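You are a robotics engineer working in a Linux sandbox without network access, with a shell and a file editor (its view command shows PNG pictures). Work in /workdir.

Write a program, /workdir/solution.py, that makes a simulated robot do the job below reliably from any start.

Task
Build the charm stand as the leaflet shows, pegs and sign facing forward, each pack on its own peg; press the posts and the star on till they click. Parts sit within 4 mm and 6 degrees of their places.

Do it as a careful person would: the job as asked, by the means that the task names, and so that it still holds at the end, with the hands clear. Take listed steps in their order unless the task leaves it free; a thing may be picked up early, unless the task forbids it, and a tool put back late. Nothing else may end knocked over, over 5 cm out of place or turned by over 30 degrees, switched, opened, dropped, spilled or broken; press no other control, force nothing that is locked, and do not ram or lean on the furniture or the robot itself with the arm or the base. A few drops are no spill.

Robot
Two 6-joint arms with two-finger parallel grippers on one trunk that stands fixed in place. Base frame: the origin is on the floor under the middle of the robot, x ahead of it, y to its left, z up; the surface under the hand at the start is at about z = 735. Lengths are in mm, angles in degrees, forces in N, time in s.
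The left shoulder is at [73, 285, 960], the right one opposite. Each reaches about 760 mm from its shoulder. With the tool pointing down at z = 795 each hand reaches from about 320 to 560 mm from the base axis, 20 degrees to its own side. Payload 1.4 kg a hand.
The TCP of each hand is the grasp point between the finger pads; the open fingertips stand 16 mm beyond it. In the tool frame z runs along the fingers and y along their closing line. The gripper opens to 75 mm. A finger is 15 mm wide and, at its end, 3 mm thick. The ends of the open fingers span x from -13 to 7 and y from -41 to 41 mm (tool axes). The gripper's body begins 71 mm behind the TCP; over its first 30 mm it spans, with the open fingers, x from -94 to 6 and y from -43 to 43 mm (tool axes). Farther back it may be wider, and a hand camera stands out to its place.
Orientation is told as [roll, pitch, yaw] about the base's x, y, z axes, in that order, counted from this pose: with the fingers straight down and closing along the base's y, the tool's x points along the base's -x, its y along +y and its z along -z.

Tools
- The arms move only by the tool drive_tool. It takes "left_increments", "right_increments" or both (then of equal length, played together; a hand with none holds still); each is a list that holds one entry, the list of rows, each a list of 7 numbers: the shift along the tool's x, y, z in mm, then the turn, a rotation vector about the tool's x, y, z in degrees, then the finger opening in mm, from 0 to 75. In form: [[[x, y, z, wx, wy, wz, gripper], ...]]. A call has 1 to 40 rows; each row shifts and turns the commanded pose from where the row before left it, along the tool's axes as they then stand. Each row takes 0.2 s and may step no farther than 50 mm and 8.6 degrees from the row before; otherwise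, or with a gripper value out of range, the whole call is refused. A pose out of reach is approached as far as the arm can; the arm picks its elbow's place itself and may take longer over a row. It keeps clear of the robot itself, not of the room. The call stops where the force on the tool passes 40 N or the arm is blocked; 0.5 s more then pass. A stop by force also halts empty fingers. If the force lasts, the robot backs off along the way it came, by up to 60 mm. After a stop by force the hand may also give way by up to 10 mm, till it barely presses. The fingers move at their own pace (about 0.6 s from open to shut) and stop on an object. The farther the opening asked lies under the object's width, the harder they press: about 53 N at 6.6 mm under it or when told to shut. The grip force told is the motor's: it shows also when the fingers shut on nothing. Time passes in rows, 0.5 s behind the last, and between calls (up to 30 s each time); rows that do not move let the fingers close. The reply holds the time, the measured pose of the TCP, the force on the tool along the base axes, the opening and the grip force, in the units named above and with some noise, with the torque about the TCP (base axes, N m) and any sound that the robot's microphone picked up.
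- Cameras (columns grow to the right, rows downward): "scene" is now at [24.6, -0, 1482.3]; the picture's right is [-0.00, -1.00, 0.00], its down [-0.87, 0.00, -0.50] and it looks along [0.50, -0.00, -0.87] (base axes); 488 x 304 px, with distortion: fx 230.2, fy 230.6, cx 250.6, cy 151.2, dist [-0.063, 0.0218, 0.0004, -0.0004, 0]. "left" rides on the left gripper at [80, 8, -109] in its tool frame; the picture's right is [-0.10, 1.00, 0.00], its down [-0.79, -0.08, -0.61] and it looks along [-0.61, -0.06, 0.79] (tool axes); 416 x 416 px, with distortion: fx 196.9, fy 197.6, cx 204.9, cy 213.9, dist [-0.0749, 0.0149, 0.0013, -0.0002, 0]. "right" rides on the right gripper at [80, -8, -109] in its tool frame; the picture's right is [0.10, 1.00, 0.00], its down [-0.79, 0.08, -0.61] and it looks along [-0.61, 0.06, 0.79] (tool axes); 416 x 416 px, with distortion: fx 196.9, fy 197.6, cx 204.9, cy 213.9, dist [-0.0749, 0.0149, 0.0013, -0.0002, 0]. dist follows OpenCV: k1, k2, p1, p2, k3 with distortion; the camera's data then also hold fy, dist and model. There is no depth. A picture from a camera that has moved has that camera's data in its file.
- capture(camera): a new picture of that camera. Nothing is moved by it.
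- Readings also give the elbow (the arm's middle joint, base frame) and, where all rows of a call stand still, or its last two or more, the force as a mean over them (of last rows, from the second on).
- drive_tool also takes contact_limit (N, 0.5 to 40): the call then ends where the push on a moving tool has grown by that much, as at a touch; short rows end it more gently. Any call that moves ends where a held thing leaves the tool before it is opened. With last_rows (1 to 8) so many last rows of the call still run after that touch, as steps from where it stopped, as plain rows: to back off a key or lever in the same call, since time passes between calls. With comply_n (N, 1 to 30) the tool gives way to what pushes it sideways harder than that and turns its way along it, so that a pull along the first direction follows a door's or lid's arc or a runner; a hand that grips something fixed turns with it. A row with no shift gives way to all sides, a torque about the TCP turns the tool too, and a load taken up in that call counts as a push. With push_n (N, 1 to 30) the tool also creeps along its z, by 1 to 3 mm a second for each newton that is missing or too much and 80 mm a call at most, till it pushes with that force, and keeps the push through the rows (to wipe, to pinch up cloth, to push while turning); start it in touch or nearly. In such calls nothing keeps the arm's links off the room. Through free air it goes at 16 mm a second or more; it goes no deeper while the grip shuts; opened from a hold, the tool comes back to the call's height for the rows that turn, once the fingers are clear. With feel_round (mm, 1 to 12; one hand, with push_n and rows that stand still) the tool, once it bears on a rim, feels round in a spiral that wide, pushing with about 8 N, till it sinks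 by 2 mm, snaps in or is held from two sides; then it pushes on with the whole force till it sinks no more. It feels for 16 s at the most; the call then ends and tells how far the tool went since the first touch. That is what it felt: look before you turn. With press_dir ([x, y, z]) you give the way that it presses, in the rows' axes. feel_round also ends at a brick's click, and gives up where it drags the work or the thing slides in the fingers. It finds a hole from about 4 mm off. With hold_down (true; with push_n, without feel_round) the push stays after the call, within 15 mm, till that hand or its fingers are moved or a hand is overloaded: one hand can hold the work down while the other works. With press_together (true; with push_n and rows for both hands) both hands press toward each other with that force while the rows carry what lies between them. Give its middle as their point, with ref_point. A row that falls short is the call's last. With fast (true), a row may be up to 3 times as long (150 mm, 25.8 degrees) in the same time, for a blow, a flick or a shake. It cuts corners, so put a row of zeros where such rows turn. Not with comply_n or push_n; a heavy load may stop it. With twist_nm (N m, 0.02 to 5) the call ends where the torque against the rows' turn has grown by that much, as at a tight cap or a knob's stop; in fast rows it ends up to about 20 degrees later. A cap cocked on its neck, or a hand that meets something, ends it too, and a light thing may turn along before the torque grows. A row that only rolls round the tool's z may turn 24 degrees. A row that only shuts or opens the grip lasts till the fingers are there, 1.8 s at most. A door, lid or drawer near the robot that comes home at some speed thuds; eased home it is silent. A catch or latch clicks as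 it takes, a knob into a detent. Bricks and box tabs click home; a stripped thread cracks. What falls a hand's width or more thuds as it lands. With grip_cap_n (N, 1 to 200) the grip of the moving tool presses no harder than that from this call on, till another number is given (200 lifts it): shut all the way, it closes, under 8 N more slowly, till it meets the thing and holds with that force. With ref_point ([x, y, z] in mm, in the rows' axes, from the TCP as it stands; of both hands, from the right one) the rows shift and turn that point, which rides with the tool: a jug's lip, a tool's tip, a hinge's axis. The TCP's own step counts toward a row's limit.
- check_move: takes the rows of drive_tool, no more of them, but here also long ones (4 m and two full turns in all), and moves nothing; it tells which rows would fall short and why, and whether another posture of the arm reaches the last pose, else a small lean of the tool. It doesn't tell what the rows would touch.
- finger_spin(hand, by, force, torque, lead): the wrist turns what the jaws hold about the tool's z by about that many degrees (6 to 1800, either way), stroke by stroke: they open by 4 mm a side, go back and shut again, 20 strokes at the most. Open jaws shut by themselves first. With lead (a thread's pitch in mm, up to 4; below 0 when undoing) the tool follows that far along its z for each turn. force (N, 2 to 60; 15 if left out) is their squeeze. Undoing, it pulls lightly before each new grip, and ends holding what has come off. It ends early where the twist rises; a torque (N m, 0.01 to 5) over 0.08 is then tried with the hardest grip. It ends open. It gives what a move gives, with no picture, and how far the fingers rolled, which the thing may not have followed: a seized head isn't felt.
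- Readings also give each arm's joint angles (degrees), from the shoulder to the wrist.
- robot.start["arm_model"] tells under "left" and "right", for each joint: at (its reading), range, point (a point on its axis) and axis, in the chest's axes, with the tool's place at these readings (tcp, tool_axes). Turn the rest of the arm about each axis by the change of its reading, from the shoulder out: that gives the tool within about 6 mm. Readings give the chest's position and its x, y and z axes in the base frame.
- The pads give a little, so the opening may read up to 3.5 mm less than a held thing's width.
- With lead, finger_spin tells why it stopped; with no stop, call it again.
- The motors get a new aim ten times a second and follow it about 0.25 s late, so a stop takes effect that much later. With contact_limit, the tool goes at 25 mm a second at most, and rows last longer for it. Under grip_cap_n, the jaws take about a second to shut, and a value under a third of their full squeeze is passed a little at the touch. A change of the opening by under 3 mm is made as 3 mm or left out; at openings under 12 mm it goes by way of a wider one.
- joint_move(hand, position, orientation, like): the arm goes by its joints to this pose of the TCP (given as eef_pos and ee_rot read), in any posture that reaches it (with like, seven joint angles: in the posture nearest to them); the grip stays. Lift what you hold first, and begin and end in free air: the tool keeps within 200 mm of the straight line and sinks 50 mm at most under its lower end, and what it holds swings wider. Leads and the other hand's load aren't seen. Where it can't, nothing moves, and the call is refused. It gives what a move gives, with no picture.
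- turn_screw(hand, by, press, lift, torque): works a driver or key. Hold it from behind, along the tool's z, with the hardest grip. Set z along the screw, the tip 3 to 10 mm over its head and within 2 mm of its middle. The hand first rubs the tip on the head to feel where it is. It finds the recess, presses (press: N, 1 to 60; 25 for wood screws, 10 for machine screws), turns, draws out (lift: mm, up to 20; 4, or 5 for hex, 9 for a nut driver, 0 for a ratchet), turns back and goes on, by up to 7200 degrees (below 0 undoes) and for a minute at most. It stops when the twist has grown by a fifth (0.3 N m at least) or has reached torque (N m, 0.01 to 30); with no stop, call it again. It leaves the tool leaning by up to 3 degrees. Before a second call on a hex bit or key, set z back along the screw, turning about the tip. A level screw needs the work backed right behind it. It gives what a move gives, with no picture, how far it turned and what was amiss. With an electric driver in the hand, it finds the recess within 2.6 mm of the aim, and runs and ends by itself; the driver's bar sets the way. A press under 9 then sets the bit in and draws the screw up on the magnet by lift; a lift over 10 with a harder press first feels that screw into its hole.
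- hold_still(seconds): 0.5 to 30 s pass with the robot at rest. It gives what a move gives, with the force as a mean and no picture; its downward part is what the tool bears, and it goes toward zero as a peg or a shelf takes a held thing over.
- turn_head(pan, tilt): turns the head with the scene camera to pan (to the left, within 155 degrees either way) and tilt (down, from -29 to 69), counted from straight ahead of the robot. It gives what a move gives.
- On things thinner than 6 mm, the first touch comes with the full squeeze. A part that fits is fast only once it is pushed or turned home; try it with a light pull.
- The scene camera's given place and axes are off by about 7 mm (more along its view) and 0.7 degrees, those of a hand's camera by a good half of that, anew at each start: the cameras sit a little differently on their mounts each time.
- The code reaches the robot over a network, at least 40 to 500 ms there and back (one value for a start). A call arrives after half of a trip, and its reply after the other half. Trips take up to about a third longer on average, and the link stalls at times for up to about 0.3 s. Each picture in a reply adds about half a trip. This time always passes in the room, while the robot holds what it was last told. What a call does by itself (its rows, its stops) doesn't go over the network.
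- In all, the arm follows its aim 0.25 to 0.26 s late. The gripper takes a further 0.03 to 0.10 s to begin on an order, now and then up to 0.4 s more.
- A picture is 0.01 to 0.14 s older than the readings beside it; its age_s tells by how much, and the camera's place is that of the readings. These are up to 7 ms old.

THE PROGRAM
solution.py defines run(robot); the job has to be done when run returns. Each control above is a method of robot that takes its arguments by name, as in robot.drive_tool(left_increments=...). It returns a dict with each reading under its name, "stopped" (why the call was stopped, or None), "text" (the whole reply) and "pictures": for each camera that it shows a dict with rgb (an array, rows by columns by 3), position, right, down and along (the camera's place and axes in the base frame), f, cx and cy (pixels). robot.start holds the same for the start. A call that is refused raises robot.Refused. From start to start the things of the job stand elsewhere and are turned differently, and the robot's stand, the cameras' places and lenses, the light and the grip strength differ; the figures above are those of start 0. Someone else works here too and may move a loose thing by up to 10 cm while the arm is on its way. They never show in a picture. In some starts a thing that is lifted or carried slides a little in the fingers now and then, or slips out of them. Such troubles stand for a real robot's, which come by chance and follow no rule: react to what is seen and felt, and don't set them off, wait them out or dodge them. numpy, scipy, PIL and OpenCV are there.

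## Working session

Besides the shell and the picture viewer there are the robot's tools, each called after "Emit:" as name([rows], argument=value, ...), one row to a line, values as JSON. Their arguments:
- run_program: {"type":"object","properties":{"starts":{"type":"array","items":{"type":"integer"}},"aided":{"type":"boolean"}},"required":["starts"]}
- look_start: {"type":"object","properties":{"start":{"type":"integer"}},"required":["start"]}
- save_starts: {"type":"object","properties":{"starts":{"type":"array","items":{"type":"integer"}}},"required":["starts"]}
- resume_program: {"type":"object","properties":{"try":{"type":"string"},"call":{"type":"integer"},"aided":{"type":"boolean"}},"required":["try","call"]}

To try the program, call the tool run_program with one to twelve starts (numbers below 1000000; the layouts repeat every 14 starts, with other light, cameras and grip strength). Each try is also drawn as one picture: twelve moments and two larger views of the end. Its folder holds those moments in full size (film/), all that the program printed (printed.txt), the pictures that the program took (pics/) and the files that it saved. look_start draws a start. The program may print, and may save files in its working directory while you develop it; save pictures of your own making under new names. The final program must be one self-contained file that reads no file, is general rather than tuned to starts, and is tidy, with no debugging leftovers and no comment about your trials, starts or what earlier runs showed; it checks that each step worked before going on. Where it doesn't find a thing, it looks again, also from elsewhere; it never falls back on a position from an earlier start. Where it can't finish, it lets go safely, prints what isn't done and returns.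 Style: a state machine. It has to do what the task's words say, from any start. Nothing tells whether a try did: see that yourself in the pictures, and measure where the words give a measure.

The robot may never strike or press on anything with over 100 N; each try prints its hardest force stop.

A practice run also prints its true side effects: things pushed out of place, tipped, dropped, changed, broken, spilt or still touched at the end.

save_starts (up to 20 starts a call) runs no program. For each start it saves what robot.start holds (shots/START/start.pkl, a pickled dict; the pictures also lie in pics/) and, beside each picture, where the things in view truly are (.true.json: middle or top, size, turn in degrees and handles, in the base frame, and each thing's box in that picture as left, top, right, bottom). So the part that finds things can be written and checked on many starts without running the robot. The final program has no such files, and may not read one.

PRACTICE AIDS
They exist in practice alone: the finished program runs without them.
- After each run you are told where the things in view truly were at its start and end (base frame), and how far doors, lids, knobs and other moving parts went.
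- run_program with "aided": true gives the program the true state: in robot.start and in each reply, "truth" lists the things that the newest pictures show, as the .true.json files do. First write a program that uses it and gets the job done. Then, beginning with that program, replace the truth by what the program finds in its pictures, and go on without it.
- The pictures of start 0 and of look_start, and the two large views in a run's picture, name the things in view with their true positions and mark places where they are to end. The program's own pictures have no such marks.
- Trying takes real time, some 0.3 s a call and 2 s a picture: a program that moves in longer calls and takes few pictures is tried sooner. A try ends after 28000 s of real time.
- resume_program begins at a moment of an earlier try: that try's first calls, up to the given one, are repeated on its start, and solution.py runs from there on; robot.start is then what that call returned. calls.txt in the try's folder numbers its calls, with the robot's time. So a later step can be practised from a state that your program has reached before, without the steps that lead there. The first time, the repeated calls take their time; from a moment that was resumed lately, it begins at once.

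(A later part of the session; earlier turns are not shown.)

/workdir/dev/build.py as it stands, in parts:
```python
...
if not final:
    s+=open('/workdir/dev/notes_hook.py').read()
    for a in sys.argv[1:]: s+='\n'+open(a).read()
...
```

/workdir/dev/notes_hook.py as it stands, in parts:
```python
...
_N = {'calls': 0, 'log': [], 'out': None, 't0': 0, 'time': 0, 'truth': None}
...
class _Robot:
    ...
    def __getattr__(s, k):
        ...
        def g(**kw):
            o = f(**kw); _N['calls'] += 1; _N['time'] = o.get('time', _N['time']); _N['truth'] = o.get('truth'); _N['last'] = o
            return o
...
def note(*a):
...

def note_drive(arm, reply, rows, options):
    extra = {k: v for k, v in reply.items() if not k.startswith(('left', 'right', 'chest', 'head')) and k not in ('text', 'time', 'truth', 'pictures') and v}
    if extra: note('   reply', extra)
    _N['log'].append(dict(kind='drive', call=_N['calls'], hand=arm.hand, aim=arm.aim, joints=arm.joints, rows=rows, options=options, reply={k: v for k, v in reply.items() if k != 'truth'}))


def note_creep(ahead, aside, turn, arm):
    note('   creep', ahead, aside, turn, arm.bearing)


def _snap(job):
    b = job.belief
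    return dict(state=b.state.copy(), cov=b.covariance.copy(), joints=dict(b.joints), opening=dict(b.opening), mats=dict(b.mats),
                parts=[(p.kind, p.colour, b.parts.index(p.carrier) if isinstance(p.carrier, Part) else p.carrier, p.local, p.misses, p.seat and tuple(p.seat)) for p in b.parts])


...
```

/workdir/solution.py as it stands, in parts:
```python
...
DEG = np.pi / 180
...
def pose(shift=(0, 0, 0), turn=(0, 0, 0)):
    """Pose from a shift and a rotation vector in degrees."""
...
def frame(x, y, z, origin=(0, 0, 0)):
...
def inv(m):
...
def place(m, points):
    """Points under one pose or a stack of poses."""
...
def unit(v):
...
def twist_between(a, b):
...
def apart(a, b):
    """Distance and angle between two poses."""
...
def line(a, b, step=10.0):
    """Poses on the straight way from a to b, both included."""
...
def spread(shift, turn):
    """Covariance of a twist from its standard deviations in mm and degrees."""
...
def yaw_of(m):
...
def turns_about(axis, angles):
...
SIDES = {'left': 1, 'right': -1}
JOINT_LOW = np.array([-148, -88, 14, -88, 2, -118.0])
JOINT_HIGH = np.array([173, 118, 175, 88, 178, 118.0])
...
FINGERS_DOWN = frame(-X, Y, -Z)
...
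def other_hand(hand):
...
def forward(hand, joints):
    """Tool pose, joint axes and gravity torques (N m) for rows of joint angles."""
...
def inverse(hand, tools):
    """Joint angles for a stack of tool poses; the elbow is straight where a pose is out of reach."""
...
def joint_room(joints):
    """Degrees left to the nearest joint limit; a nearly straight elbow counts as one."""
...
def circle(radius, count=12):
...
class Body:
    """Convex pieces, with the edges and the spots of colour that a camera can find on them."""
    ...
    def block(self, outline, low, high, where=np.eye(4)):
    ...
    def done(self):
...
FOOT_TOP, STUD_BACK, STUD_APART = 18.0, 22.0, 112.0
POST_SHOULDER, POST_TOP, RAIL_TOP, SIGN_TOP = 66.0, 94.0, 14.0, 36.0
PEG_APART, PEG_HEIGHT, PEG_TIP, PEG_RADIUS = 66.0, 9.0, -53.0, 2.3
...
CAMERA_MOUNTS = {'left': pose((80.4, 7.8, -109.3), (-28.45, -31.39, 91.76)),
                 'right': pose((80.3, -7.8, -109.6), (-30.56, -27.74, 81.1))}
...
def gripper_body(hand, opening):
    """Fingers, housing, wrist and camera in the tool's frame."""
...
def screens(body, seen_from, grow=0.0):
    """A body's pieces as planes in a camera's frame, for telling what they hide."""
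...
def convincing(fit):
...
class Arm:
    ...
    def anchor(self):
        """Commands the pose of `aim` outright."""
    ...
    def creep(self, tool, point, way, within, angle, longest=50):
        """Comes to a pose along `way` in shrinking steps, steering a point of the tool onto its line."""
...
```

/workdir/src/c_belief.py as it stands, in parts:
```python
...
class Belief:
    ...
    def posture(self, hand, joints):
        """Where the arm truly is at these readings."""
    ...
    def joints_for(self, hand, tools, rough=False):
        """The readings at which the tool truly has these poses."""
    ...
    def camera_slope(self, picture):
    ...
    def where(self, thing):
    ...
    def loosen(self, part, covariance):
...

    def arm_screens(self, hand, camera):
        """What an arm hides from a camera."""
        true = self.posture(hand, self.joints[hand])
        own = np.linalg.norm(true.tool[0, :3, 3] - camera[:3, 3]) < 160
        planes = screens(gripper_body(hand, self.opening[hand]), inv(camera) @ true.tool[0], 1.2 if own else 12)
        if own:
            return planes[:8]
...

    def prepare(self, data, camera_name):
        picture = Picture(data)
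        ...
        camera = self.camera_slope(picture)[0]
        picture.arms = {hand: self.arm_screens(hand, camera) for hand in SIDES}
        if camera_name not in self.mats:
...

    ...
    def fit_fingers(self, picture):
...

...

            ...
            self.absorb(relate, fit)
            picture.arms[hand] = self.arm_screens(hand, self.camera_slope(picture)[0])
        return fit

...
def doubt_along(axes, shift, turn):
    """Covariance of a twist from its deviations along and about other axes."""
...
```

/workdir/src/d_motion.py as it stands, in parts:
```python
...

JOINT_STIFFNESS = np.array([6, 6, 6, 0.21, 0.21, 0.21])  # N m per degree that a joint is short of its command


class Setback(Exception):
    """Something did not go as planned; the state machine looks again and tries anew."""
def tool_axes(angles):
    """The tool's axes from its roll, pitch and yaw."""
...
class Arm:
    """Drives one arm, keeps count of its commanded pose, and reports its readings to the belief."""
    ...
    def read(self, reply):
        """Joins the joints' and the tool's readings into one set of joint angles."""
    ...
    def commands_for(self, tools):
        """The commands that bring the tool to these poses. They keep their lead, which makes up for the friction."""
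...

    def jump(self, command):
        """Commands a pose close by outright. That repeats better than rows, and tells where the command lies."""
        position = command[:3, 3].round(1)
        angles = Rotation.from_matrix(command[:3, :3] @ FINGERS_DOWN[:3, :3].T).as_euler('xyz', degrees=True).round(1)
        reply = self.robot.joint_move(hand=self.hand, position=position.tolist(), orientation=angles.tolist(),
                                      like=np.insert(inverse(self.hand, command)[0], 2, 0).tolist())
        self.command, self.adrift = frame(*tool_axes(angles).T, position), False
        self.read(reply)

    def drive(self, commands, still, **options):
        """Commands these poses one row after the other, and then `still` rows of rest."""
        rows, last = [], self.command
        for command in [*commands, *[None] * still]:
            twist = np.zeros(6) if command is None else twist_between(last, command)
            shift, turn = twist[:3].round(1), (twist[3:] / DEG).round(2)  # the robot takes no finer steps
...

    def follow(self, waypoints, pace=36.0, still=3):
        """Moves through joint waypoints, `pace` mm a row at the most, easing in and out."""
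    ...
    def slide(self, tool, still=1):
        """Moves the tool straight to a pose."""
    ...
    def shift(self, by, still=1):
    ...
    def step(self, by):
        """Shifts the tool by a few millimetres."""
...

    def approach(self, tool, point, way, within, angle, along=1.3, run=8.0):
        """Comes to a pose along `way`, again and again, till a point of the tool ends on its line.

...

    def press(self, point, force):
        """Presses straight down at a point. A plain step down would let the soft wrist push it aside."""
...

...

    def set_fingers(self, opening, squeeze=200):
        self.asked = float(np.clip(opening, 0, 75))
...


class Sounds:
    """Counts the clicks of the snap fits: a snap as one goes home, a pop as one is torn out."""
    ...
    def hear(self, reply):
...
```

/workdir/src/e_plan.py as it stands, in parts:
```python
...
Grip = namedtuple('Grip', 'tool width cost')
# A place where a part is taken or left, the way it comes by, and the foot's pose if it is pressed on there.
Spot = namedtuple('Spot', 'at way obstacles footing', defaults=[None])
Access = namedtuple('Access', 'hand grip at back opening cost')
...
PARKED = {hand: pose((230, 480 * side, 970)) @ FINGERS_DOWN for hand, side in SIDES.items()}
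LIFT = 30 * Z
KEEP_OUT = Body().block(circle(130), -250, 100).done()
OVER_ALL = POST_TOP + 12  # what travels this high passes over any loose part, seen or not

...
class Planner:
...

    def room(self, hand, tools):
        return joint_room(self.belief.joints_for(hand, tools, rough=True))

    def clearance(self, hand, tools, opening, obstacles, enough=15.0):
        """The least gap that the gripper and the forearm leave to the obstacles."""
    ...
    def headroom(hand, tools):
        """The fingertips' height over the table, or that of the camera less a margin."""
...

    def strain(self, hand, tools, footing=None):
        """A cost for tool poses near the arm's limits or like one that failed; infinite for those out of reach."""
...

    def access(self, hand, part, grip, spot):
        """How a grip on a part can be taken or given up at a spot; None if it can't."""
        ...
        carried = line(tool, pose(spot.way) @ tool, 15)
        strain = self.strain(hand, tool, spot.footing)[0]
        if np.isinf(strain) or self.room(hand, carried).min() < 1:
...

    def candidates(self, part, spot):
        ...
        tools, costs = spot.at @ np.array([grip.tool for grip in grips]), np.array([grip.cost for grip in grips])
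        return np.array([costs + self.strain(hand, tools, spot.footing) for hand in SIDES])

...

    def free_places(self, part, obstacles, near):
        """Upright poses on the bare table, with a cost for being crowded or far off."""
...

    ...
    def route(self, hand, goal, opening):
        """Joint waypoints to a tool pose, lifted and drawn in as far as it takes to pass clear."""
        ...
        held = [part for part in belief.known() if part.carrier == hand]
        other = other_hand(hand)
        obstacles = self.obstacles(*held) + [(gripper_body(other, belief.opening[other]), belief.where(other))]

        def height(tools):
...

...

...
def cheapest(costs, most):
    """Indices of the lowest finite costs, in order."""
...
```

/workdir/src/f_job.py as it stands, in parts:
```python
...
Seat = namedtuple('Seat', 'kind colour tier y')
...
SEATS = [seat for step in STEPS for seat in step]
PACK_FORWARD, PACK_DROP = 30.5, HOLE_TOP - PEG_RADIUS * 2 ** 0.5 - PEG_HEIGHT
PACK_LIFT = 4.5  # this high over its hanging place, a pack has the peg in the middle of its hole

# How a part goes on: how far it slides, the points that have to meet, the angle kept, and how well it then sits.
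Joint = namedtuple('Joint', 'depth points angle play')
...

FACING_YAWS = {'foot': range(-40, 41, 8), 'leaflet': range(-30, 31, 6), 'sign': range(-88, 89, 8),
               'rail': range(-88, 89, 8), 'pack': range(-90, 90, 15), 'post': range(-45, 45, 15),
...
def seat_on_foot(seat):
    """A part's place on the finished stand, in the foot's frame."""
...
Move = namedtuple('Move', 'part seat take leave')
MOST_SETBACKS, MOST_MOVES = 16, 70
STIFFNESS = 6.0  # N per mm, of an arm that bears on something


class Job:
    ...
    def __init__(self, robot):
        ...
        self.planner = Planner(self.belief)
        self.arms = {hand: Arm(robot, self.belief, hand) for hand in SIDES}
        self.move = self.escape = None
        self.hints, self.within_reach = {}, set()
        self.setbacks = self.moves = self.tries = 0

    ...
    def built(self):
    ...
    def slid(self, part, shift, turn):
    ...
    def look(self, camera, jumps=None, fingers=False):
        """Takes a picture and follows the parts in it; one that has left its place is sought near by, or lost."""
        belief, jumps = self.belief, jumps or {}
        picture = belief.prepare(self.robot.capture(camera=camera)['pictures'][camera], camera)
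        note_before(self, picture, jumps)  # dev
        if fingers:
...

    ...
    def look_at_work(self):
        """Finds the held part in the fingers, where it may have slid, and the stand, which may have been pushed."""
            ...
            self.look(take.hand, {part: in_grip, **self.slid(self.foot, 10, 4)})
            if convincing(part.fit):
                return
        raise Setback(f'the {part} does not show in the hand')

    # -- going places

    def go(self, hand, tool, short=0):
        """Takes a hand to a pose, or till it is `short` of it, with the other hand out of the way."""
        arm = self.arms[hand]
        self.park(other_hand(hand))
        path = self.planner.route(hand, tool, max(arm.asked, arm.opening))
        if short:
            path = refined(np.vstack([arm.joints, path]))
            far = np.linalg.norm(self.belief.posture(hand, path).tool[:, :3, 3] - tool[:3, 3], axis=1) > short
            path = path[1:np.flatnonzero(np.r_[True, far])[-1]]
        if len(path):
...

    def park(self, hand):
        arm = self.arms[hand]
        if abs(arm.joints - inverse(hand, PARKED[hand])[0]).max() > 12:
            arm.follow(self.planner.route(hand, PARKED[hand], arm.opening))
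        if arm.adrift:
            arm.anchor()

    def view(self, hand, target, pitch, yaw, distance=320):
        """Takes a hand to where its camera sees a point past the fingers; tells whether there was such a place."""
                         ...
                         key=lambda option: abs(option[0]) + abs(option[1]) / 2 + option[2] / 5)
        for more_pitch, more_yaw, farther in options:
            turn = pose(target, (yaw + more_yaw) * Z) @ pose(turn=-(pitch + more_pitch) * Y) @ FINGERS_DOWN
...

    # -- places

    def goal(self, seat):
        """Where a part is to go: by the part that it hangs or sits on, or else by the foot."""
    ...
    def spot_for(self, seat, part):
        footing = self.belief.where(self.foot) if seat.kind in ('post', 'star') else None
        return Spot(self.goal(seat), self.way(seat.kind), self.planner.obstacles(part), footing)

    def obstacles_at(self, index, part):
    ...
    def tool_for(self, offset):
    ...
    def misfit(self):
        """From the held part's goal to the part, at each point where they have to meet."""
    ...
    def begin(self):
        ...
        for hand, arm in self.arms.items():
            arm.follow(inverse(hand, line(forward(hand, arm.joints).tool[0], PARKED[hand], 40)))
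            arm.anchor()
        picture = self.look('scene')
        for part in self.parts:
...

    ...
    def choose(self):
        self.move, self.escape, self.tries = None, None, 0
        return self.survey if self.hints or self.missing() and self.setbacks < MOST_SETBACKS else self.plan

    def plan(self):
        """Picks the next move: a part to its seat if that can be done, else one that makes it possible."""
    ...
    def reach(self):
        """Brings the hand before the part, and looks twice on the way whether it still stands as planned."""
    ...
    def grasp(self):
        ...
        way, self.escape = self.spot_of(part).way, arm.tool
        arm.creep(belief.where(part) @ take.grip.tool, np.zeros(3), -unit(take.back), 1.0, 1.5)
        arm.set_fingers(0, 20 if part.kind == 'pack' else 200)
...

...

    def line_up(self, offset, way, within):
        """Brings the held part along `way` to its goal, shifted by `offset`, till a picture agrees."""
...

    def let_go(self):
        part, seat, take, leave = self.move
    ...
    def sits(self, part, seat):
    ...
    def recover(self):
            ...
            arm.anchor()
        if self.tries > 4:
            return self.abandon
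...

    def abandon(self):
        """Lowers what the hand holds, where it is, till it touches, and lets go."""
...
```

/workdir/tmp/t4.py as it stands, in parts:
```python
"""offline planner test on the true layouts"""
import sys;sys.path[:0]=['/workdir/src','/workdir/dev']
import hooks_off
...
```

```bash
cd /workdir && cp -r src tmp/src_before_peck && python3 - <<'EOF'
import re
def sub(f,a,b,n=1):
    s=open(f).read(); assert s.count(a)>=1,(f,a[:60]); assert n!=1 or s.count(a)==1,(f,a[:60],s.count(a)); open(f,'w').write(s.replace(a,b))
def between(f,a,b,new):
    s=open(f).read(); i=s.index(a); j=s.index(b,i); open(f,'w').write(s[:i]+new+s[j:])
open('dev/edit.py','w').write('''def sub(f,a,b,n=1):
    f='/workdir/src/'+f+'.py' if '/' not in f else f
    s=open(f).read(); assert s.count(a)>=1,(f,a[:60]); assert n!=1 or s.count(a)==1,(f,a[:60],s.count(a)); open(f,'w').write(s.replace(a,b))
def between(f,a,b,new):
    f='/workdir/src/'+f+'.py' if '/' not in f else f
    s=open(f).read(); assert s.count(a)==1,(a,s.count(a)); i=s.index(a); j=s.index(b,i+1); open(f,'w').write(s[:i]+new+s[j:])
''')
D='src/d_motion.py'
sub(D,"JOINT_STIFFNESS = np.array([6, 6, 6, 0.21, 0.21, 0.21])  # N m per degree that a joint is short of its command\n",
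"JOINT_STIFFNESS = np.array([6, 6, 6, 0.21, 0.21, 0.21])  # N m per degree that a joint is short of its command\nGIVE = 1 / 6  # mm per N by which the tool of a loaded arm lies higher than the readings tell\n")
between(D,"    def jump(self","    def drive(",'''    def jump(self, command):
        """Commands a pose close by outright. That repeats better than rows, and tells where the command lies."""
        position = command[:3, 3].round(1)
        angles = Rotation.from_matrix(command[:3, :3] @ FINGERS_DOWN[:3, :3].T).as_euler('xyz', degrees=True).round(1)
        try:
            reply = self.robot.joint_move(hand=self.hand, position=position.tolist(), orientation=angles.tolist(),
                                          like=np.insert(inverse(self.hand, command)[0], 2, 0).tolist())
        except self.robot.Refused as e:
            note('REFUSED', e)  # dev
            return self.drive([command], 2)
        self.command, self.adrift = frame(*tool_axes(angles).T, position), False
        self.read(reply)

''')
between(D,"    def approach(self","    def press(",'''    def approach(self, tool, points, way, within, angle, along=1.3, run=8.0):
        """Comes to a pose along `way`, again and again, till these points of the tool end on their lines.

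        Friction spoils small steps aside, but the same short run misses by much the same each time.
        """
        points, across = np.reshape(points, (-1, 3)), np.eye(3) - np.outer(way, way)
        for attempt in range(14):
            here = place(self.tool, points)
            lags = place(tool, points) - here
            here, lag, ease = here.mean(0), lags.mean(0), 1 + attempt / 10
            ahead, aside = lag @ way, np.linalg.norm(lags @ across, axis=1).max()
            turn = Rotation.from_matrix(tool[:3, :3] @ self.tool[:3, :3].T).as_rotvec() / DEG
            note('   run', ahead, (lags @ across).ravel(), turn, self.bearing)  # dev
            if abs(ahead) < along * ease and aside < within * ease and np.linalg.norm(turn) < angle * ease:
                return
            if ahead > run + 4 or aside > 4:
                self.slide(pose(-run * way) @ tool)
                continue
            askew = np.linalg.norm(turn) > angle * ease or np.linalg.norm((lags[0] - lag) @ across) > 0.6 * within * ease
            gain = 1 if askew or ahead > run / 2 or aside > 1.5 else 0.6
            aim = pose(here + gain * lag, turn * askew) @ pose(-here) @ self.tool
            start, end = self.commands_for(np.array([pose(-run * way) @ aim, aim]))
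            if ahead < run / 2 or aside > 1.5 or askew:
                self.drive([start], 1)
            self.jump(end)
        if np.linalg.norm(place(tool, points) - place(self.tool, points), axis=1).max() > 4:
            raise Setback(f'the {self.hand} arm does not get to its place')

    def sink(self, point, height, load, stride):
        """Steps down till a point of the tool is at that height, or the arm bears that load; returns its height."""
        for _ in range(25):
            over = place(self.tool, point)[2] - height
            note('   sink', over, place(self.tool, point)[:2], self.bearing - load)  # dev
            if over < 0.5 or self.bearing > load:
                break
            self.step(-np.clip(over - 1.5, 1.5, stride) * Z)
        return place(self.tool, point)[2]

''')
between(D,"    def press(self","    def set_fingers",'''    def press(self, point, free):
        """Presses down at a point of the tool, harder and harder, till it hears a snap; tells whether it did.

        Each joint is sent as far past its place as a plumb force needs: a plain step down would push aside.
        """
        snaps = self.sounds.snaps
        for force in range(8, 37, 4):
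            tool, points, axes, _ = (value[0] for value in self.belief.posture(self.hand, self.joints))
            torques = np.cross(axes, place(tool, point) - points) @ -Z * force / 1000
            self.follow([np.clip(self.joints + torques / JOINT_STIFFNESS, JOINT_LOW + 1, JOINT_HIGH - 1)], still=2)
            note('   press', force, place(self.tool, point), self.bearing - free)  # dev
            if self.sounds.snaps > snaps or self.bearing > free + 26:
                break
        self.relax()
        return self.sounds.snaps > snaps

    def relax(self):
        """Takes the command back to where the arm is, so that it bears on nothing."""
        for _ in range(2):
            self.follow([self.joints], still=2)
            note('   relax', self.tool[:3, 3], self.bearing)  # dev

''')
C='src/c_belief.py'
between(C,"    def arm_screens(self","    def prepare(",'''    def links(self, hand, radius):
        """An arm's links from the shoulder to the wrist, as a body in the world."""
        links, points = Body(), self.posture(hand, self.joints[hand]).points[0]
        for a, b in zip(points[:4], points[1:5]):
            z = unit(b - a)
            x = unit(np.cross(z, (0.1, 1, 0.1)))
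            links.block(circle(radius, 8), -45, np.linalg.norm(b - a) + 45, frame(x, np.cross(z, x), z, a))
        return links

    def arm_screens(self, hand, picture):
        """What an arm hides from a camera."""
        camera, gripper = self.camera_slope(picture)[0], gripper_body(hand, self.opening[hand])
        seen = inv(camera) @ self.where(hand)
        if picture.camera == hand:
            return screens(gripper, seen, 1.2)[:8]
        fingers = screens(gripper, seen, 12 if picture.camera == 'scene' else 2.5)[:6]
        return np.r_[fingers, screens(gripper, seen, 12)[6:], np.array(self.links(hand, 60).pieces) @ camera]

''')
sub(C,"self.arm_screens(hand, camera) for","self.arm_screens(hand, picture) for")
sub(C,"self.arm_screens(hand, self.camera_slope(picture)[0])","self.arm_screens(hand, picture)")
E='src/e_plan.py'
sub(E,"""        other = other_hand(hand)
        obstacles = self.obstacles(*held) + [(gripper_body(other, belief.opening[other]), belief.where(other))]
""","""        obstacles = self.obstacles(*held) + self.arm_obstacles(other_hand(hand))
""")
sub(E,"""    def room(self, hand, tools):""","""    def arm_obstacles(self, hand):
        belief = self.belief
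        return [(gripper_body(hand, belief.opening[hand]), belief.where(hand)), (belief.links(hand, 45).done(), np.eye(4))]

    def room(self, hand, tools):""")
between(E,"    def strain(self","    def access(",'''    def strain(self, hand, tools, spot=None):
        """A cost for tool poses near the arm's limits or like one that failed; infinite for those out of reach."""
        tools = np.reshape(tools, (-1, 4, 4))
        joints = self.belief.joints_for(hand, tools, rough=True)
        room = joint_room(joints)
        cost = np.maximum(12 - room, 0) / 5
        for failed in (tool for name, tool in self.failures if name == hand):
            cost += 1.5 * ((np.linalg.norm(tools[:, :3, 3] - failed[:3, 3], axis=1) < 25)
                           & ((tools[:, :3, :3] * failed[:3, :3]).sum((1, 2)) > 1 + 2 * np.cos(12 * DEG)))
        if spot is not None and spot.fitted:
            # The soft wrist pushes along the line from itself to the fingers, and a straight elbow steps coarsely.
            push = unit(tools[:, :3, 3] - self.belief.posture(hand, joints).points[:, 3])
            cost += 12 * (1 + push[:, 2]) + np.maximum(1 / np.sin(np.clip(joints[:, 2] - 14, 5, 90) * DEG) - 1.4, 0)
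        return np.where((room > 2) & (self.headroom(hand, tools) > 2), cost, np.inf)

''')
sub(E,"self.strain(hand, tool, spot.footing)","self.strain(hand, tool, spot)")
sub(E,"self.strain(hand, tools, spot.footing)","self.strain(hand, tools, spot)")
sub(E,"""# A place where a part is taken or left, the way it comes by, and the foot's pose if it is pressed on there.
Spot = namedtuple('Spot', 'at way obstacles footing', defaults=[None])""","""# A place where a part is taken or left, the way it comes by, and whether it goes into a close fit there.
Spot = namedtuple('Spot', 'at way obstacles fitted', defaults=[False])""")
EOF
cat > tmp/e1.py <<'EOF'
import sys;sys.path.insert(0,'/workdir/dev')
from edit import *
F='f_job'
between(F,"# How a part goes on:","FACING_YAWS",'''# How a part goes on: how far it slides, the points that have to meet and how closely, and how well it then sits.
Joint = namedtuple('Joint', 'depth points within play')
HOLES = np.array([(0, STUD_APART, 0), (0, -STUD_APART, 0)])
JOINTS = {'post': Joint(14, np.zeros((1, 3)), 0.8, spread(0.15, 0.1)),
          'rail': Joint(28, HOLES, 0.8, spread(0.4, (0.1, 2, 0.15))),
          'pack': Joint(-PEG_TIP - PACK_FORWARD, np.array([(PACK_DROP + PEG_HEIGHT - PACK_LIFT) * Z]), 1.5, spread(1.5, 1.5)),
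          'sign': Joint(14, HOLES, 0.8, spread(0.4, (0.1, 1, 0.15))),
          'star': Joint(8, np.zeros((1, 3)), 0.5, spread(0.3, (0.3, 0.3, 2)))}
SNAP_FITS = 'post', 'star'
FINGERTIPS = np.array([1.3, 0, 16])

''')
sub(F,"""MOST_SETBACKS, MOST_MOVES = 16, 70
STIFFNESS = 6.0  # N per mm, of an arm that bears on something
""","""MOST_SETBACKS, MOST_MOVES, MOST_PECKS = 16, 70, 14
""")
sub(F,"""        self.arms = {hand: Arm(robot, self.belief, hand) for hand in SIDES}
        self.move = self.escape = None
""","""        self.sounds = Sounds()
        self.arms = {hand: Arm(robot, self.belief, hand, self.sounds) for hand in SIDES}
        self.move = self.escape = self.helper = None
""")
sub(F,"self.setbacks = self.moves = self.tries = 0","self.setbacks = self.moves = self.tries = self.mended = 0")
sub(F,"""        picture = belief.prepare(self.robot.capture(camera=camera)['pictures'][camera], camera)
""","""        reply = self.robot.capture(camera=camera)
        self.sounds.hear(reply)
        picture = belief.prepare(reply['pictures'][camera], camera)
""")
sub(F,"""            if convincing(part.fit):
                return
        raise Setback(f'the {part} does not show in the hand')
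""","""            if convincing(part.fit):
                break
        else:
            raise Setback(f'the {part} does not show in the hand')
        if self.helper:
            self.look(self.helper)

    def call_helper(self):
        \"\"\"Brings the other hand's camera to see the work from the side: one camera judges distance poorly.\"\"\"
        hand = other_hand(self.move.take.hand)
        yaws = [yaw_of(self.arm.tool @ inv(FINGERS_DOWN)) + turn for turn in (-90, 90)]
        target = place(self.target(), JOINTS[self.move.part.kind].points[-(hand == 'right')] + 10 * Z)
        if not self.helper and self.view(hand, target, 40, min(yaws, key=lambda yaw: abs(yaw + 45 * SIDES[hand])), 240):
            self.helper = hand
""")
sub(F,"""        \"\"\"Takes a hand to a pose, or till it is `short` of it, with the other hand out of the way.\"\"\"
        arm = self.arms[hand]
        self.park(other_hand(hand))
""","""        \"\"\"Takes a hand to a pose, or till it is `short` of it, with the other hand out of the way if it is empty.\"\"\"
        arm = self.arms[hand]
        if not any(part.carrier == other_hand(hand) for part in self.parts):
            self.park(other_hand(hand))
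""")
between(F,"    def park(self","    def view(",'''    def park(self, hand):
        arm, self.helper = self.arms[hand], None
        if abs(arm.joints - inverse(hand, PARKED[hand])[0]).max() > 12:
            arm.follow(self.planner.route(hand, PARKED[hand], arm.opening))

''')
between(F,"        for more_pitch, more_yaw, farther in options:","    # -- places",'''        obstacles = self.planner.obstacles()
        if any(part.carrier == other_hand(hand) for part in self.parts):
            obstacles += self.planner.arm_obstacles(other_hand(hand))
        for more_pitch, more_yaw, farther in options:
            turn = pose(target, (yaw + more_yaw) * Z) @ pose(turn=-(pitch + more_pitch) * Y) @ FINGERS_DOWN
            tool = turn @ pose(-CAMERA_MOUNTS[hand][:3, 3] - unit(np.array([-0.3, 0, 0.95])) * (distance + farther))
            if (self.planner.room(hand, tool)[0] > 6 and self.planner.headroom(hand, tool) > OVER_ALL - 20
                    and self.planner.clearance(hand, tool[None], 75, obstacles, 45) >= 45):
                self.arms[hand].asked = 75
                self.go(hand, tool)
                return True
        return False

''')
sub(F,"""        footing = self.belief.where(self.foot) if seat.kind in ('post', 'star') else None
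        return Spot(self.goal(seat), self.way(seat.kind), self.planner.obstacles(part), footing)
""","""        return Spot(self.goal(seat), self.way(seat.kind), self.planner.obstacles(part), seat.kind != 'pack')
""")
sub(F,"""            arm.follow(inverse(hand, line(forward(hand, arm.joints).tool[0], PARKED[hand], 40)))
            arm.anchor()
""","""            arm.follow(inverse(hand, line(arm.told, PARKED[hand], 40)))
            arm.jump(arm.command)
""")
sub(F,"""        self.move, self.escape, self.tries = None, None, 0
        return self.survey""","""        self.move, self.escape, self.tries = None, None, 0
        if self.sounds.pops > self.mended and self.setbacks < MOST_SETBACKS:
            return self.mend
        return self.survey""")
sub(F,"arm.creep(belief.where(part) @ take.grip.tool, np.zeros(3), -unit(take.back), 1.0, 1.5)","arm.approach(belief.where(part) @ take.grip.tool, np.zeros(3), -unit(take.back), 1.2, 1.5)")
between(F,"    def line_up(self","    def let_go(",'''    def line_up(self, offset, way):
        """Brings the held part along `way` to its goal, shifted by `offset`, till a picture agrees."""
        part = self.move.part
        _, points, within, _ = JOINTS[part.kind]
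        for attempt in range(5):
            self.arm.approach(self.tool_for(offset), place(part.local, points), way, 0.6 * within, 1.0 + within / 3)
            self.look_at_work()
            miss = self.misfit() - offset
            aside = np.linalg.norm(miss - np.outer(miss @ way, way), axis=1).max()
            note('line_up', miss.ravel(), twist_between(self.target(), self.belief.where(part))[3:] / DEG)  # dev
            if aside < within * (1 + attempt / 4) and apart(self.target(), self.belief.where(part))[1] < 3:
                return
        raise Setback(f'the {part} does not line up')

    def lower(self, height, load, stride):
        """Lowers the held part till it is that high over its goal or the arm bears that load; returns its height."""
        part = self.move.part
        middle = JOINTS[part.kind].points.mean(0)
        floor = place(self.target(), middle)[2]
        return self.arm.sink(place(part.local, middle), floor + height, load, stride) - floor

    def fit_on(self):
        """Starts a post, a rail, the sign or the star on what it fits; from a rim it lifts and tries a little aside."""
        part, arm = self.move.part, self.arm
        depth = JOINTS[part.kind].depth
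        for peck in range(MOST_PECKS):
            if peck == (part.kind != 'star'):
                self.call_helper()
            self.line_up(turns_about(Z, [137.5 * peck])[0] @ X * 0.45 * max(peck - 1, 0) ** 0.5 + (depth + 3) * Z, -Z)
            self.free = arm.bearing
            over = self.lower(depth - 4, self.free + 3 + peck / 5, 5)
            self.belief.loosen(self.foot, self.slid(self.foot, 0.7, 0.2)[self.foot])
            self.belief.loosen(part, doubt_along(inv(part.local), (0.3, 0.1, 0.3), (0.2, 0.6, 0.2)))
            note('peck', peck, over - depth, arm.bearing - self.free, self.misfit().ravel())  # dev
            if over + GIVE * max(arm.bearing - self.free, 0) < depth - 3:
                return self.press_on if part.kind in SNAP_FITS else self.slide_on
            arm.step((depth + 8 - over) * Z)
        raise Setback(f'the {part} does not go on')

    def slide_on(self):
        """Lowers a rail or the sign along the tenons, once a picture shows that both its ends are on them."""
        part = self.move.part
        self.look_at_work()
        note('started', self.misfit().ravel())  # dev
        if self.misfit()[:, 2].max() > JOINTS[part.kind].depth - 2:
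            raise Setback(f'one end of the {part} does not go on')
        self.lower(1, self.free + 4.5, 5)
        note('slid', self.misfit().ravel(), self.arm.bearing - self.free)  # dev
        return self.let_go

    def press_on(self):
        """Lowers a post or the star till it meets its catch, and presses till it clicks."""
        part, snaps = self.move.part, self.sounds.snaps
        self.lower(2, self.free + 5, 4)
        self.lower(-3, self.free + 4, 1.5)
        if self.sounds.snaps == snaps and not self.arm.press(part.local[:3, 3], self.free):
            raise Setback(f'the {part} does not click')
        return self.let_go

    def hang(self):
        """Threads a pack onto its peg and lowers it."""
        part, seat, _, _ = self.move
        arm, depth = self.arm, JOINTS['pack'].depth
        peg = self.belief.where(self.built[Seat('rail', 'white', seat.tier, 0)])[:3, 0]
        self.line_up(PACK_LIFT * Z - (depth + 5) * peg, peg)
        arm.shift((depth - 7) * peg, 2)
        self.belief.loosen(self.foot, self.slid(self.foot, 1.5, 0.5)[self.foot])
        self.look_at_work()
        note('threaded', self.misfit().ravel())  # dev
        if self.misfit()[0] @ peg < -depth + 5:
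            raise Setback(f'the {part} is not on its peg')
        arm.approach(self.tool_for(2 * Z), place(part.local, JOINTS['pack'].points), peg, 1.3, 2.5, 1.0, 6)
        note('hung', self.misfit().ravel())  # dev
        return self.let_go

    def set_down(self):
        part, arm = self.move.part, self.arm
        arm.approach(self.tool_for(4 * Z), place(part.local, JOINTS[part.kind].points), -Z, 2.0, 1.2)
        self.lower(-0.5, arm.bearing + 4, 2)
        return self.let_go

''')
sub(F,"""        if arm.adrift:
            arm.anchor()
        if self.tries""","""        if self.tries""")
sub(F,"""    def abandon(self):""","""    def mend(self):
        \"\"\"After a pop, presses the top of each column of posts, and the star, with the shut fingers.\"\"\"
        self.mended = self.sounds.pops
        tops = {seat.y: top for seat in SEATS if seat in self.built and seat.kind == 'post'
                for top in [place(seat_on_foot(seat), POST_TOP * Z)]}
        for seat, height in ((Seat('sign', 'teal', 1, 0), SIGN_TOP), (Seat('star', 'gold', 1, 0), 38.5)):
            if seat in self.built:
                tops.update({y: place(seat_on_foot(seat), (0, y, height)) for y in (list(tops) if height == SIGN_TOP else [0])})
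        for top in tops.values():
            if self.sounds.snaps - self.sounds.pops < sum(seat.kind in SNAP_FITS for seat in self.built):
                self.press_at(top)
        return self.choose

    def press_at(self, top):
        found = self.planner.poke(place(self.belief.where(self.foot), top))
        if found is None:
            return
        hand, turn = found
        arm, tips = self.arms[hand], FINGERTIPS

        def tool(over):
            return pose(place(self.belief.where(self.foot), top) + over * Z) @ turn @ pose(-tips)

        self.go(hand, tool(30))
        arm.set_fingers(0)
        self.look(hand, self.slid(self.foot, 10, 4))
        arm.approach(tool(7), tips, -Z, 1.0, 2.0)
        free = arm.bearing
        if arm.sink(tips, place(tool(-4), tips)[2], free + 4, 1.5) > place(tool(-3), tips)[2]:
            arm.press(tips, free)
        arm.shift(30 * Z)
        for part in self.built.values():
            self.belief.loosen(part, JOINTS[part.kind].play + spread((0.3, 0.3, 1.5), 0.4))
        self.look(hand, self.slid(self.foot, 10, 4))

    def abandon(self):""")
sub(F,"FINGERTIPS = np.array([1.3, 0, 16])\n","")
E='e_plan'
sub(E,"LIFT = 30 * Z\n","LIFT = 30 * Z\nFINGERTIPS = np.array([1.3, 0, 16])\n")
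sub(E,"""    def free_places(self""","""    def poke(self, point):
        \"\"\"The hand, and its turn, that can best press down on a point with its shut fingers.\"\"\"
        turns = np.array([pose(turn=yaw * Z) @ pose(turn=-pitch * Y) @ FINGERS_DOWN
                          for yaw in range(-90, 91, 15) for pitch in range(5, 51, 5)])
        tools = pose(point + 10 * Z) @ turns @ pose(-FINGERTIPS)
        spot = Spot(pose(point), LIFT, self.obstacles(), True)
        for hand, index in cheapest(np.array([self.strain(hand, tools, spot) for hand in SIDES]), 60):
            hand, way = list(SIDES)[hand], line(tools[index], pose(LIFT) @ tools[index])
            if self.room(hand, way).min() > 1 and self.clearance(hand, way, 0, spot.obstacles) > 4:
                return hand, turns[index]
        return None

    def free_places(self""")
sub('/workdir/dev/notes_hook.py',"def note_drive(arm, reply, rows, options):","def note_drive(arm, reply):\n    if not _N['out']: return")
sub('/workdir/dev/notes_hook.py',"aim=arm.aim, joints=arm.joints, rows=rows, options=options, reply={k: v for k, v in reply.items() if k != 'truth'}","command=getattr(arm, 'command', None), joints=arm.joints, asked=_N.get('asked'), reply={k: v for k, v in reply.items() if k not in ('truth', 'pictures')}")
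sub('/workdir/dev/notes_hook.py',"o = f(**kw); _N['calls'] += 1;","t = _N['time']; o = f(**kw); _N['calls'] += 1; _N['asked'] = (k, kw)\n            if k == 'joint_move' and o['time'] - t > 2.5 + _time.process_time() - _N.get('cpu', 0): note('SLOWJUMP', o['time'] - t, o['text'][:200])\n            _N['cpu'] = _time.process_time();")
between('/workdir/dev/notes_hook.py',"def note_creep","def _snap","")
EOF
python3 tmp/e1.py && grep -n "self.free" src/f_job.py | head -3; python3 dev/build.py && python3 -m pyflakes solution.py 2>&1 | head; (time python3 tmp/t4.py "[0,5]" v) 2>&1 | tail -8
```

```text
472:            self.free = arm.bearing
473:            over = self.lower(depth - 4, self.free + 3 + peck / 5, 5)
476:            note('peck', peck, over - depth, arm.bearing - self.free, self.misfit().ravel())  # dev
2221 lines
python3.13: No module named pyflakes
0 29s built 14 missing [] post r w22 p22 y-54 c0.1>c0.2 | post r w22 p22 y-22 c0.1>c0.1 | rail l w22 p29 y-68 c0.0>c0.4 | blue r w40 p37 y1 c0.1>c0.8 | RELAY red pack@4 r w18 p22 y89 c1.2>[ 510. -330.] -40 c1.1 | red r w40 p37 y-40 c0.1>c0.8 | RELAY yellow pack@5 r w18 p14 y82 c1.2>[ 300. -210.] -59 c1.2 | yellow l w40 p37 y-60 c0.1>c2.0 | post r w22 p22 y-7 c0.4>c0.2 | post r w22 p45 y-35 c0.7>c1.5 | rail l w22 p37 y-83 c0.2>c1.1 | pink r w40 p37 y-32 c0.1>c0.8 | purple r w40 p37 y7 c0.1>c2.0 | RELAY green pack@11 r w18 p22 y-86 c1.1>[ 300. -390.] 40 c1.1 | green r w40 p37 y40 c0.1>c2.0 | sign l w5 p52 y-7 c3.1>c5.3 | star r w32 p14 y26 c1.0>c1.1
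5 19s built 14 missing [] post r w22 p30 y26 c0.7>c1.6 | post r w22 p22 y38 c1.1>c0.1 | rail r w22 p29 y61 c0.2>c0.3 | blue r w40 p37 y-28 c0.1>c0.8 | yellow r w40 p37 y14 c0.2>c2.0 | red r w40 p37 y-19 c0.1>c2.0 | post r w22 p45 y-12 c1.5>c2.1 | post r w22 p52 y-9 c0.9>c2.2 | rail l w22 p45 y-93 c1.7>c1.8 | pink r w40 p37 y-38 c0.1>c0.8 | green r w40 p37 y6 c0.1>c0.8 | purple r w40 p37 y3 c0.1>c2.0 | sign l w5 p45 y-3 c3.3>c5.1 | star r w8 p45 y72 c0.5>c3.4

real	0m48.307s
user	0m51.323s
sys	0m0.124s
```

```bash
cd /workdir && python3 - <<'EOF'
import sys;sys.path.insert(0,'/workdir/dev')
from edit import *
sub('f_job',"self.setbacks = self.moves = self.tries = self.mended = 0","self.setbacks = self.moves = self.tries = self.mended = 0\n        self.free = 0.0  # what the working arm seems to bear when it touches nothing")
sub('d_motion',"except self.robot.Refused as e:\n            note('REFUSED', e)  # dev","except self.robot.Refused:\n            note('REFUSED', _sys.exc_info()[1])  # dev")
EOF
python3 dev/build.py
```

```text
2222 lines
```

Emit:
run_program(starts=[1,2,5], aided=true)

```text
start 1: the program ran to its end; ended at 724 s after 456 calls; force stops 0; side effects: none; picture: runs/019_start1/film.png
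truly, at the start (base frame, mm): peg rail middle [298.0, 200.0, 742.0], turned -69.0 degrees; red bear pack middle [477.0, -322.0, 768.0], turned -108.0 degrees; yellow bear pack middle [279.0, -225.0, 768.0], turned -86.0 degrees; blue bear pack middle [564.0, -437.0, 768.0], turned -73.0 degrees; peg rail middle [518.0, 190.0, 742.0], turned -90.0 degrees; pink heart pack middle [302.0, -309.0, 768.0], turned -85.0 degrees; purple heart pack middle [418.0, -377.0, 768.0], turned -85.0 degrees; green heart pack middle [385.0, -507.0, 768.0], turned -103.0 degrees; header sign middle [585.0, 72.0, 757.0], turned -88.0 degrees; square post middle [579.0, -284.0, 782.0], turned -107.0 degrees; square post middle [514.0, -253.0, 782.0], turned -82.0 degrees; square post middle [611.0, -435.0, 782.0], turned -105.0 degrees; square post middle [598.0, -385.0, 782.0], turned -72.0 degrees; star topper middle [589.0, -233.0, 754.0], turned -76.0 degrees; stand foot middle [433.0, -100.0, 751.0], turned -90.0 degrees
truly, at the end (base frame, mm): peg rail middle [434.0, -100.0, 826.0], turned -90.0 degrees; red bear pack middle [424.0, -34.0, 802.0], turned -90.0 degrees; yellow bear pack middle [424.0, -100.0, 802.0], turned -91.0 degrees; blue bear pack middle [425.0, -166.0, 802.0], turned -90.0 degrees; peg rail middle [434.0, -100.0, 906.0], turned -90.0 degrees; pink heart pack middle [422.0, -34.0, 882.0], turned -89.0 degrees; purple heart pack middle [370.0, -272.0, 744.0], turned -78.0 degrees; green heart pack middle [423.0, -166.0, 882.0], turned -90.0 degrees; header sign middle [585.0, 72.0, 757.0], turned -88.0 degrees; square post middle [455.0, -212.0, 880.0], turned 0.0 degrees; square post middle [455.0, 12.0, 800.0], turned 90.0 degrees; square post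 middle [455.0, 12.0, 880.0], turned 0.0 degrees; square post middle [455.0, -212.0, 800.0], turned 89.0 degrees; star topper middle [589.0, -233.0, 754.0], turned -76.0 degrees
Setback: the right arm was stopped: stopped in row 10 (right hand): the held thing left the tool; the commanded pose is now the measured one.
Not done: purple pack, sign, star.

start 2: the program ran to its end; ended at 1140 s after 730 calls; force stops 0; side effects: none; picture: runs/019_start2/film.png
truly, at the start (base frame, mm): peg rail middle [352.0, 306.0, 742.0], turned -106.0 degrees; red bear pack middle [496.0, -172.0, 768.0], turned -92.0 degrees; yellow bear pack middle [319.0, -210.0, 768.0], turned -96.0 degrees; blue bear pack middle [578.0, -352.0, 768.0], turned -125.0 degrees; peg rail middle [498.0, 295.0, 742.0], turned -93.0 degrees; pink heart pack middle [460.0, -192.0, 768.0], turned -92.0 degrees; purple heart pack middle [353.0, -316.0, 768.0], turned -103.0 degrees; green heart pack middle [500.0, -246.0, 768.0], turned -87.0 degrees; header sign middle [577.0, 267.0, 757.0], turned -84.0 degrees; square post middle [509.0, -109.0, 782.0], turned -90.0 degrees; square post middle [440.0, -308.0, 782.0], turned -86.0 degrees; square post middle [551.0, -278.0, 782.0], turned -84.0 degrees; square post middle [618.0, -271.0, 782.0], turned -80.0 degrees; star topper middle [547.0, -156.0, 754.0], turned -115.0 degrees; stand foot middle [433.0, 0.0, 751.0], turned -90.0 degrees
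truly, at the end (base frame, mm): peg rail middle [435.0, 0.0, 906.0], turned -90.0 degrees; red bear pack middle [424.0, 66.0, 802.0], turned -90.0 degrees; yellow bear pack middle [425.0, 0.0, 802.0], turned -90.0 degrees; blue bear pack middle [425.0, -66.0, 802.0], turned -90.0 degrees; peg rail middle [434.0, 0.0, 826.0], turned -90.0 degrees; pink heart pack middle [425.0, 66.0, 882.0], turned -90.0 degrees; purple heart pack middle [423.0, 0.0, 882.0], turned -90.0 degrees; green heart pack middle [424.0, -66.0, 882.0], turned -90.0 degrees; header sign middle [455.0, 0.0, 935.0], turned -90.0 degrees; square post middle [455.0, 112.0, 800.0], turned 1.0 degrees; square post middle [455.0, -112.0, 800.0], turned -90.0 degrees; square post middle [455.0, 112.0, 880.0], turned 1.0 degrees; square post middle [455.0, -112.0, 880.0], turned 1.0 degrees; star topper middle [455.0, 0.0, 969.0], turned 91.0 degrees; paint middle [268.0, -799.0, 762.0], turned -90.0 degrees
The stand is built.

start 5: the program ran to its end; ended at 782 s after 550 calls; force stops 0; side effects: none; picture: runs/019_start5/film.png
truly, at the start (base frame, mm): peg rail middle [366.0, 259.0, 742.0], turned -119.0 degrees; red bear pack middle [488.0, -265.0, 768.0], turned -110.0 degrees; yellow bear pack middle [336.0, -195.0, 768.0], turned -75.0 degrees; blue bear pack middle [570.0, -293.0, 768.0], turned -118.0 degrees; peg rail middle [546.0, 230.0, 742.0], turned -93.0 degrees; pink heart pack middle [374.0, -336.0, 768.0], turned -129.0 degrees; purple heart pack middle [530.0, -379.0, 768.0], turned -86.0 degrees; green heart pack middle [443.0, -392.0, 768.0], turned -84.0 degrees; header sign middle [644.0, 207.0, 757.0], turned -93.0 degrees; square post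 middle [710.0, -192.0, 782.0], turned -102.0 degrees; square post middle [621.0, -282.0, 782.0], turned -52.0 degrees; square post middle [731.0, -277.0, 782.0], turned -99.0 degrees; square post middle [577.0, -401.0, 782.0], turned -63.0 degrees; star topper middle [583.0, -190.0, 754.0], turned -108.0 degrees; stand foot middle [483.0, -50.0, 751.0], turned -90.0 degrees; paint middle [318.0, -849.0, 762.0], turned -90.0 degrees
truly, at the end (base frame, mm): peg rail middle [484.0, -50.0, 826.0], turned -90.0 degrees; red bear pack middle [474.0, 16.0, 802.0], turned -90.0 degrees; yellow bear pack middle [474.0, -50.0, 802.0], turned -90.0 degrees; blue bear pack middle [474.0, -116.0, 802.0], turned -90.0 degrees; peg rail middle [484.0, -50.0, 906.0], turned -90.0 degrees; pink heart pack middle [474.0, 16.0, 882.0], turned -90.0 degrees; purple heart pack middle [474.0, -50.0, 882.0], turned -91.0 degrees; green heart pack middle [474.0, -116.0, 882.0], turned -90.0 degrees; header sign middle [505.0, -50.0, 935.0], turned -90.0 degrees; square post middle [505.0, 62.0, 880.0], turned 1.0 degrees; square post middle [505.0, -162.0, 800.0], turned 0.0 degrees; square post middle [505.0, -162.0, 880.0], turned 0.0 degrees; square post middle [505.0, 62.0, 800.0], turned -89.0 degrees; star topper middle [505.0, -50.0, 969.0], turned -90.0 degrees; paint middle [318.0, -849.0, 762.0], turned -90.0 degrees
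The stand is built.
```

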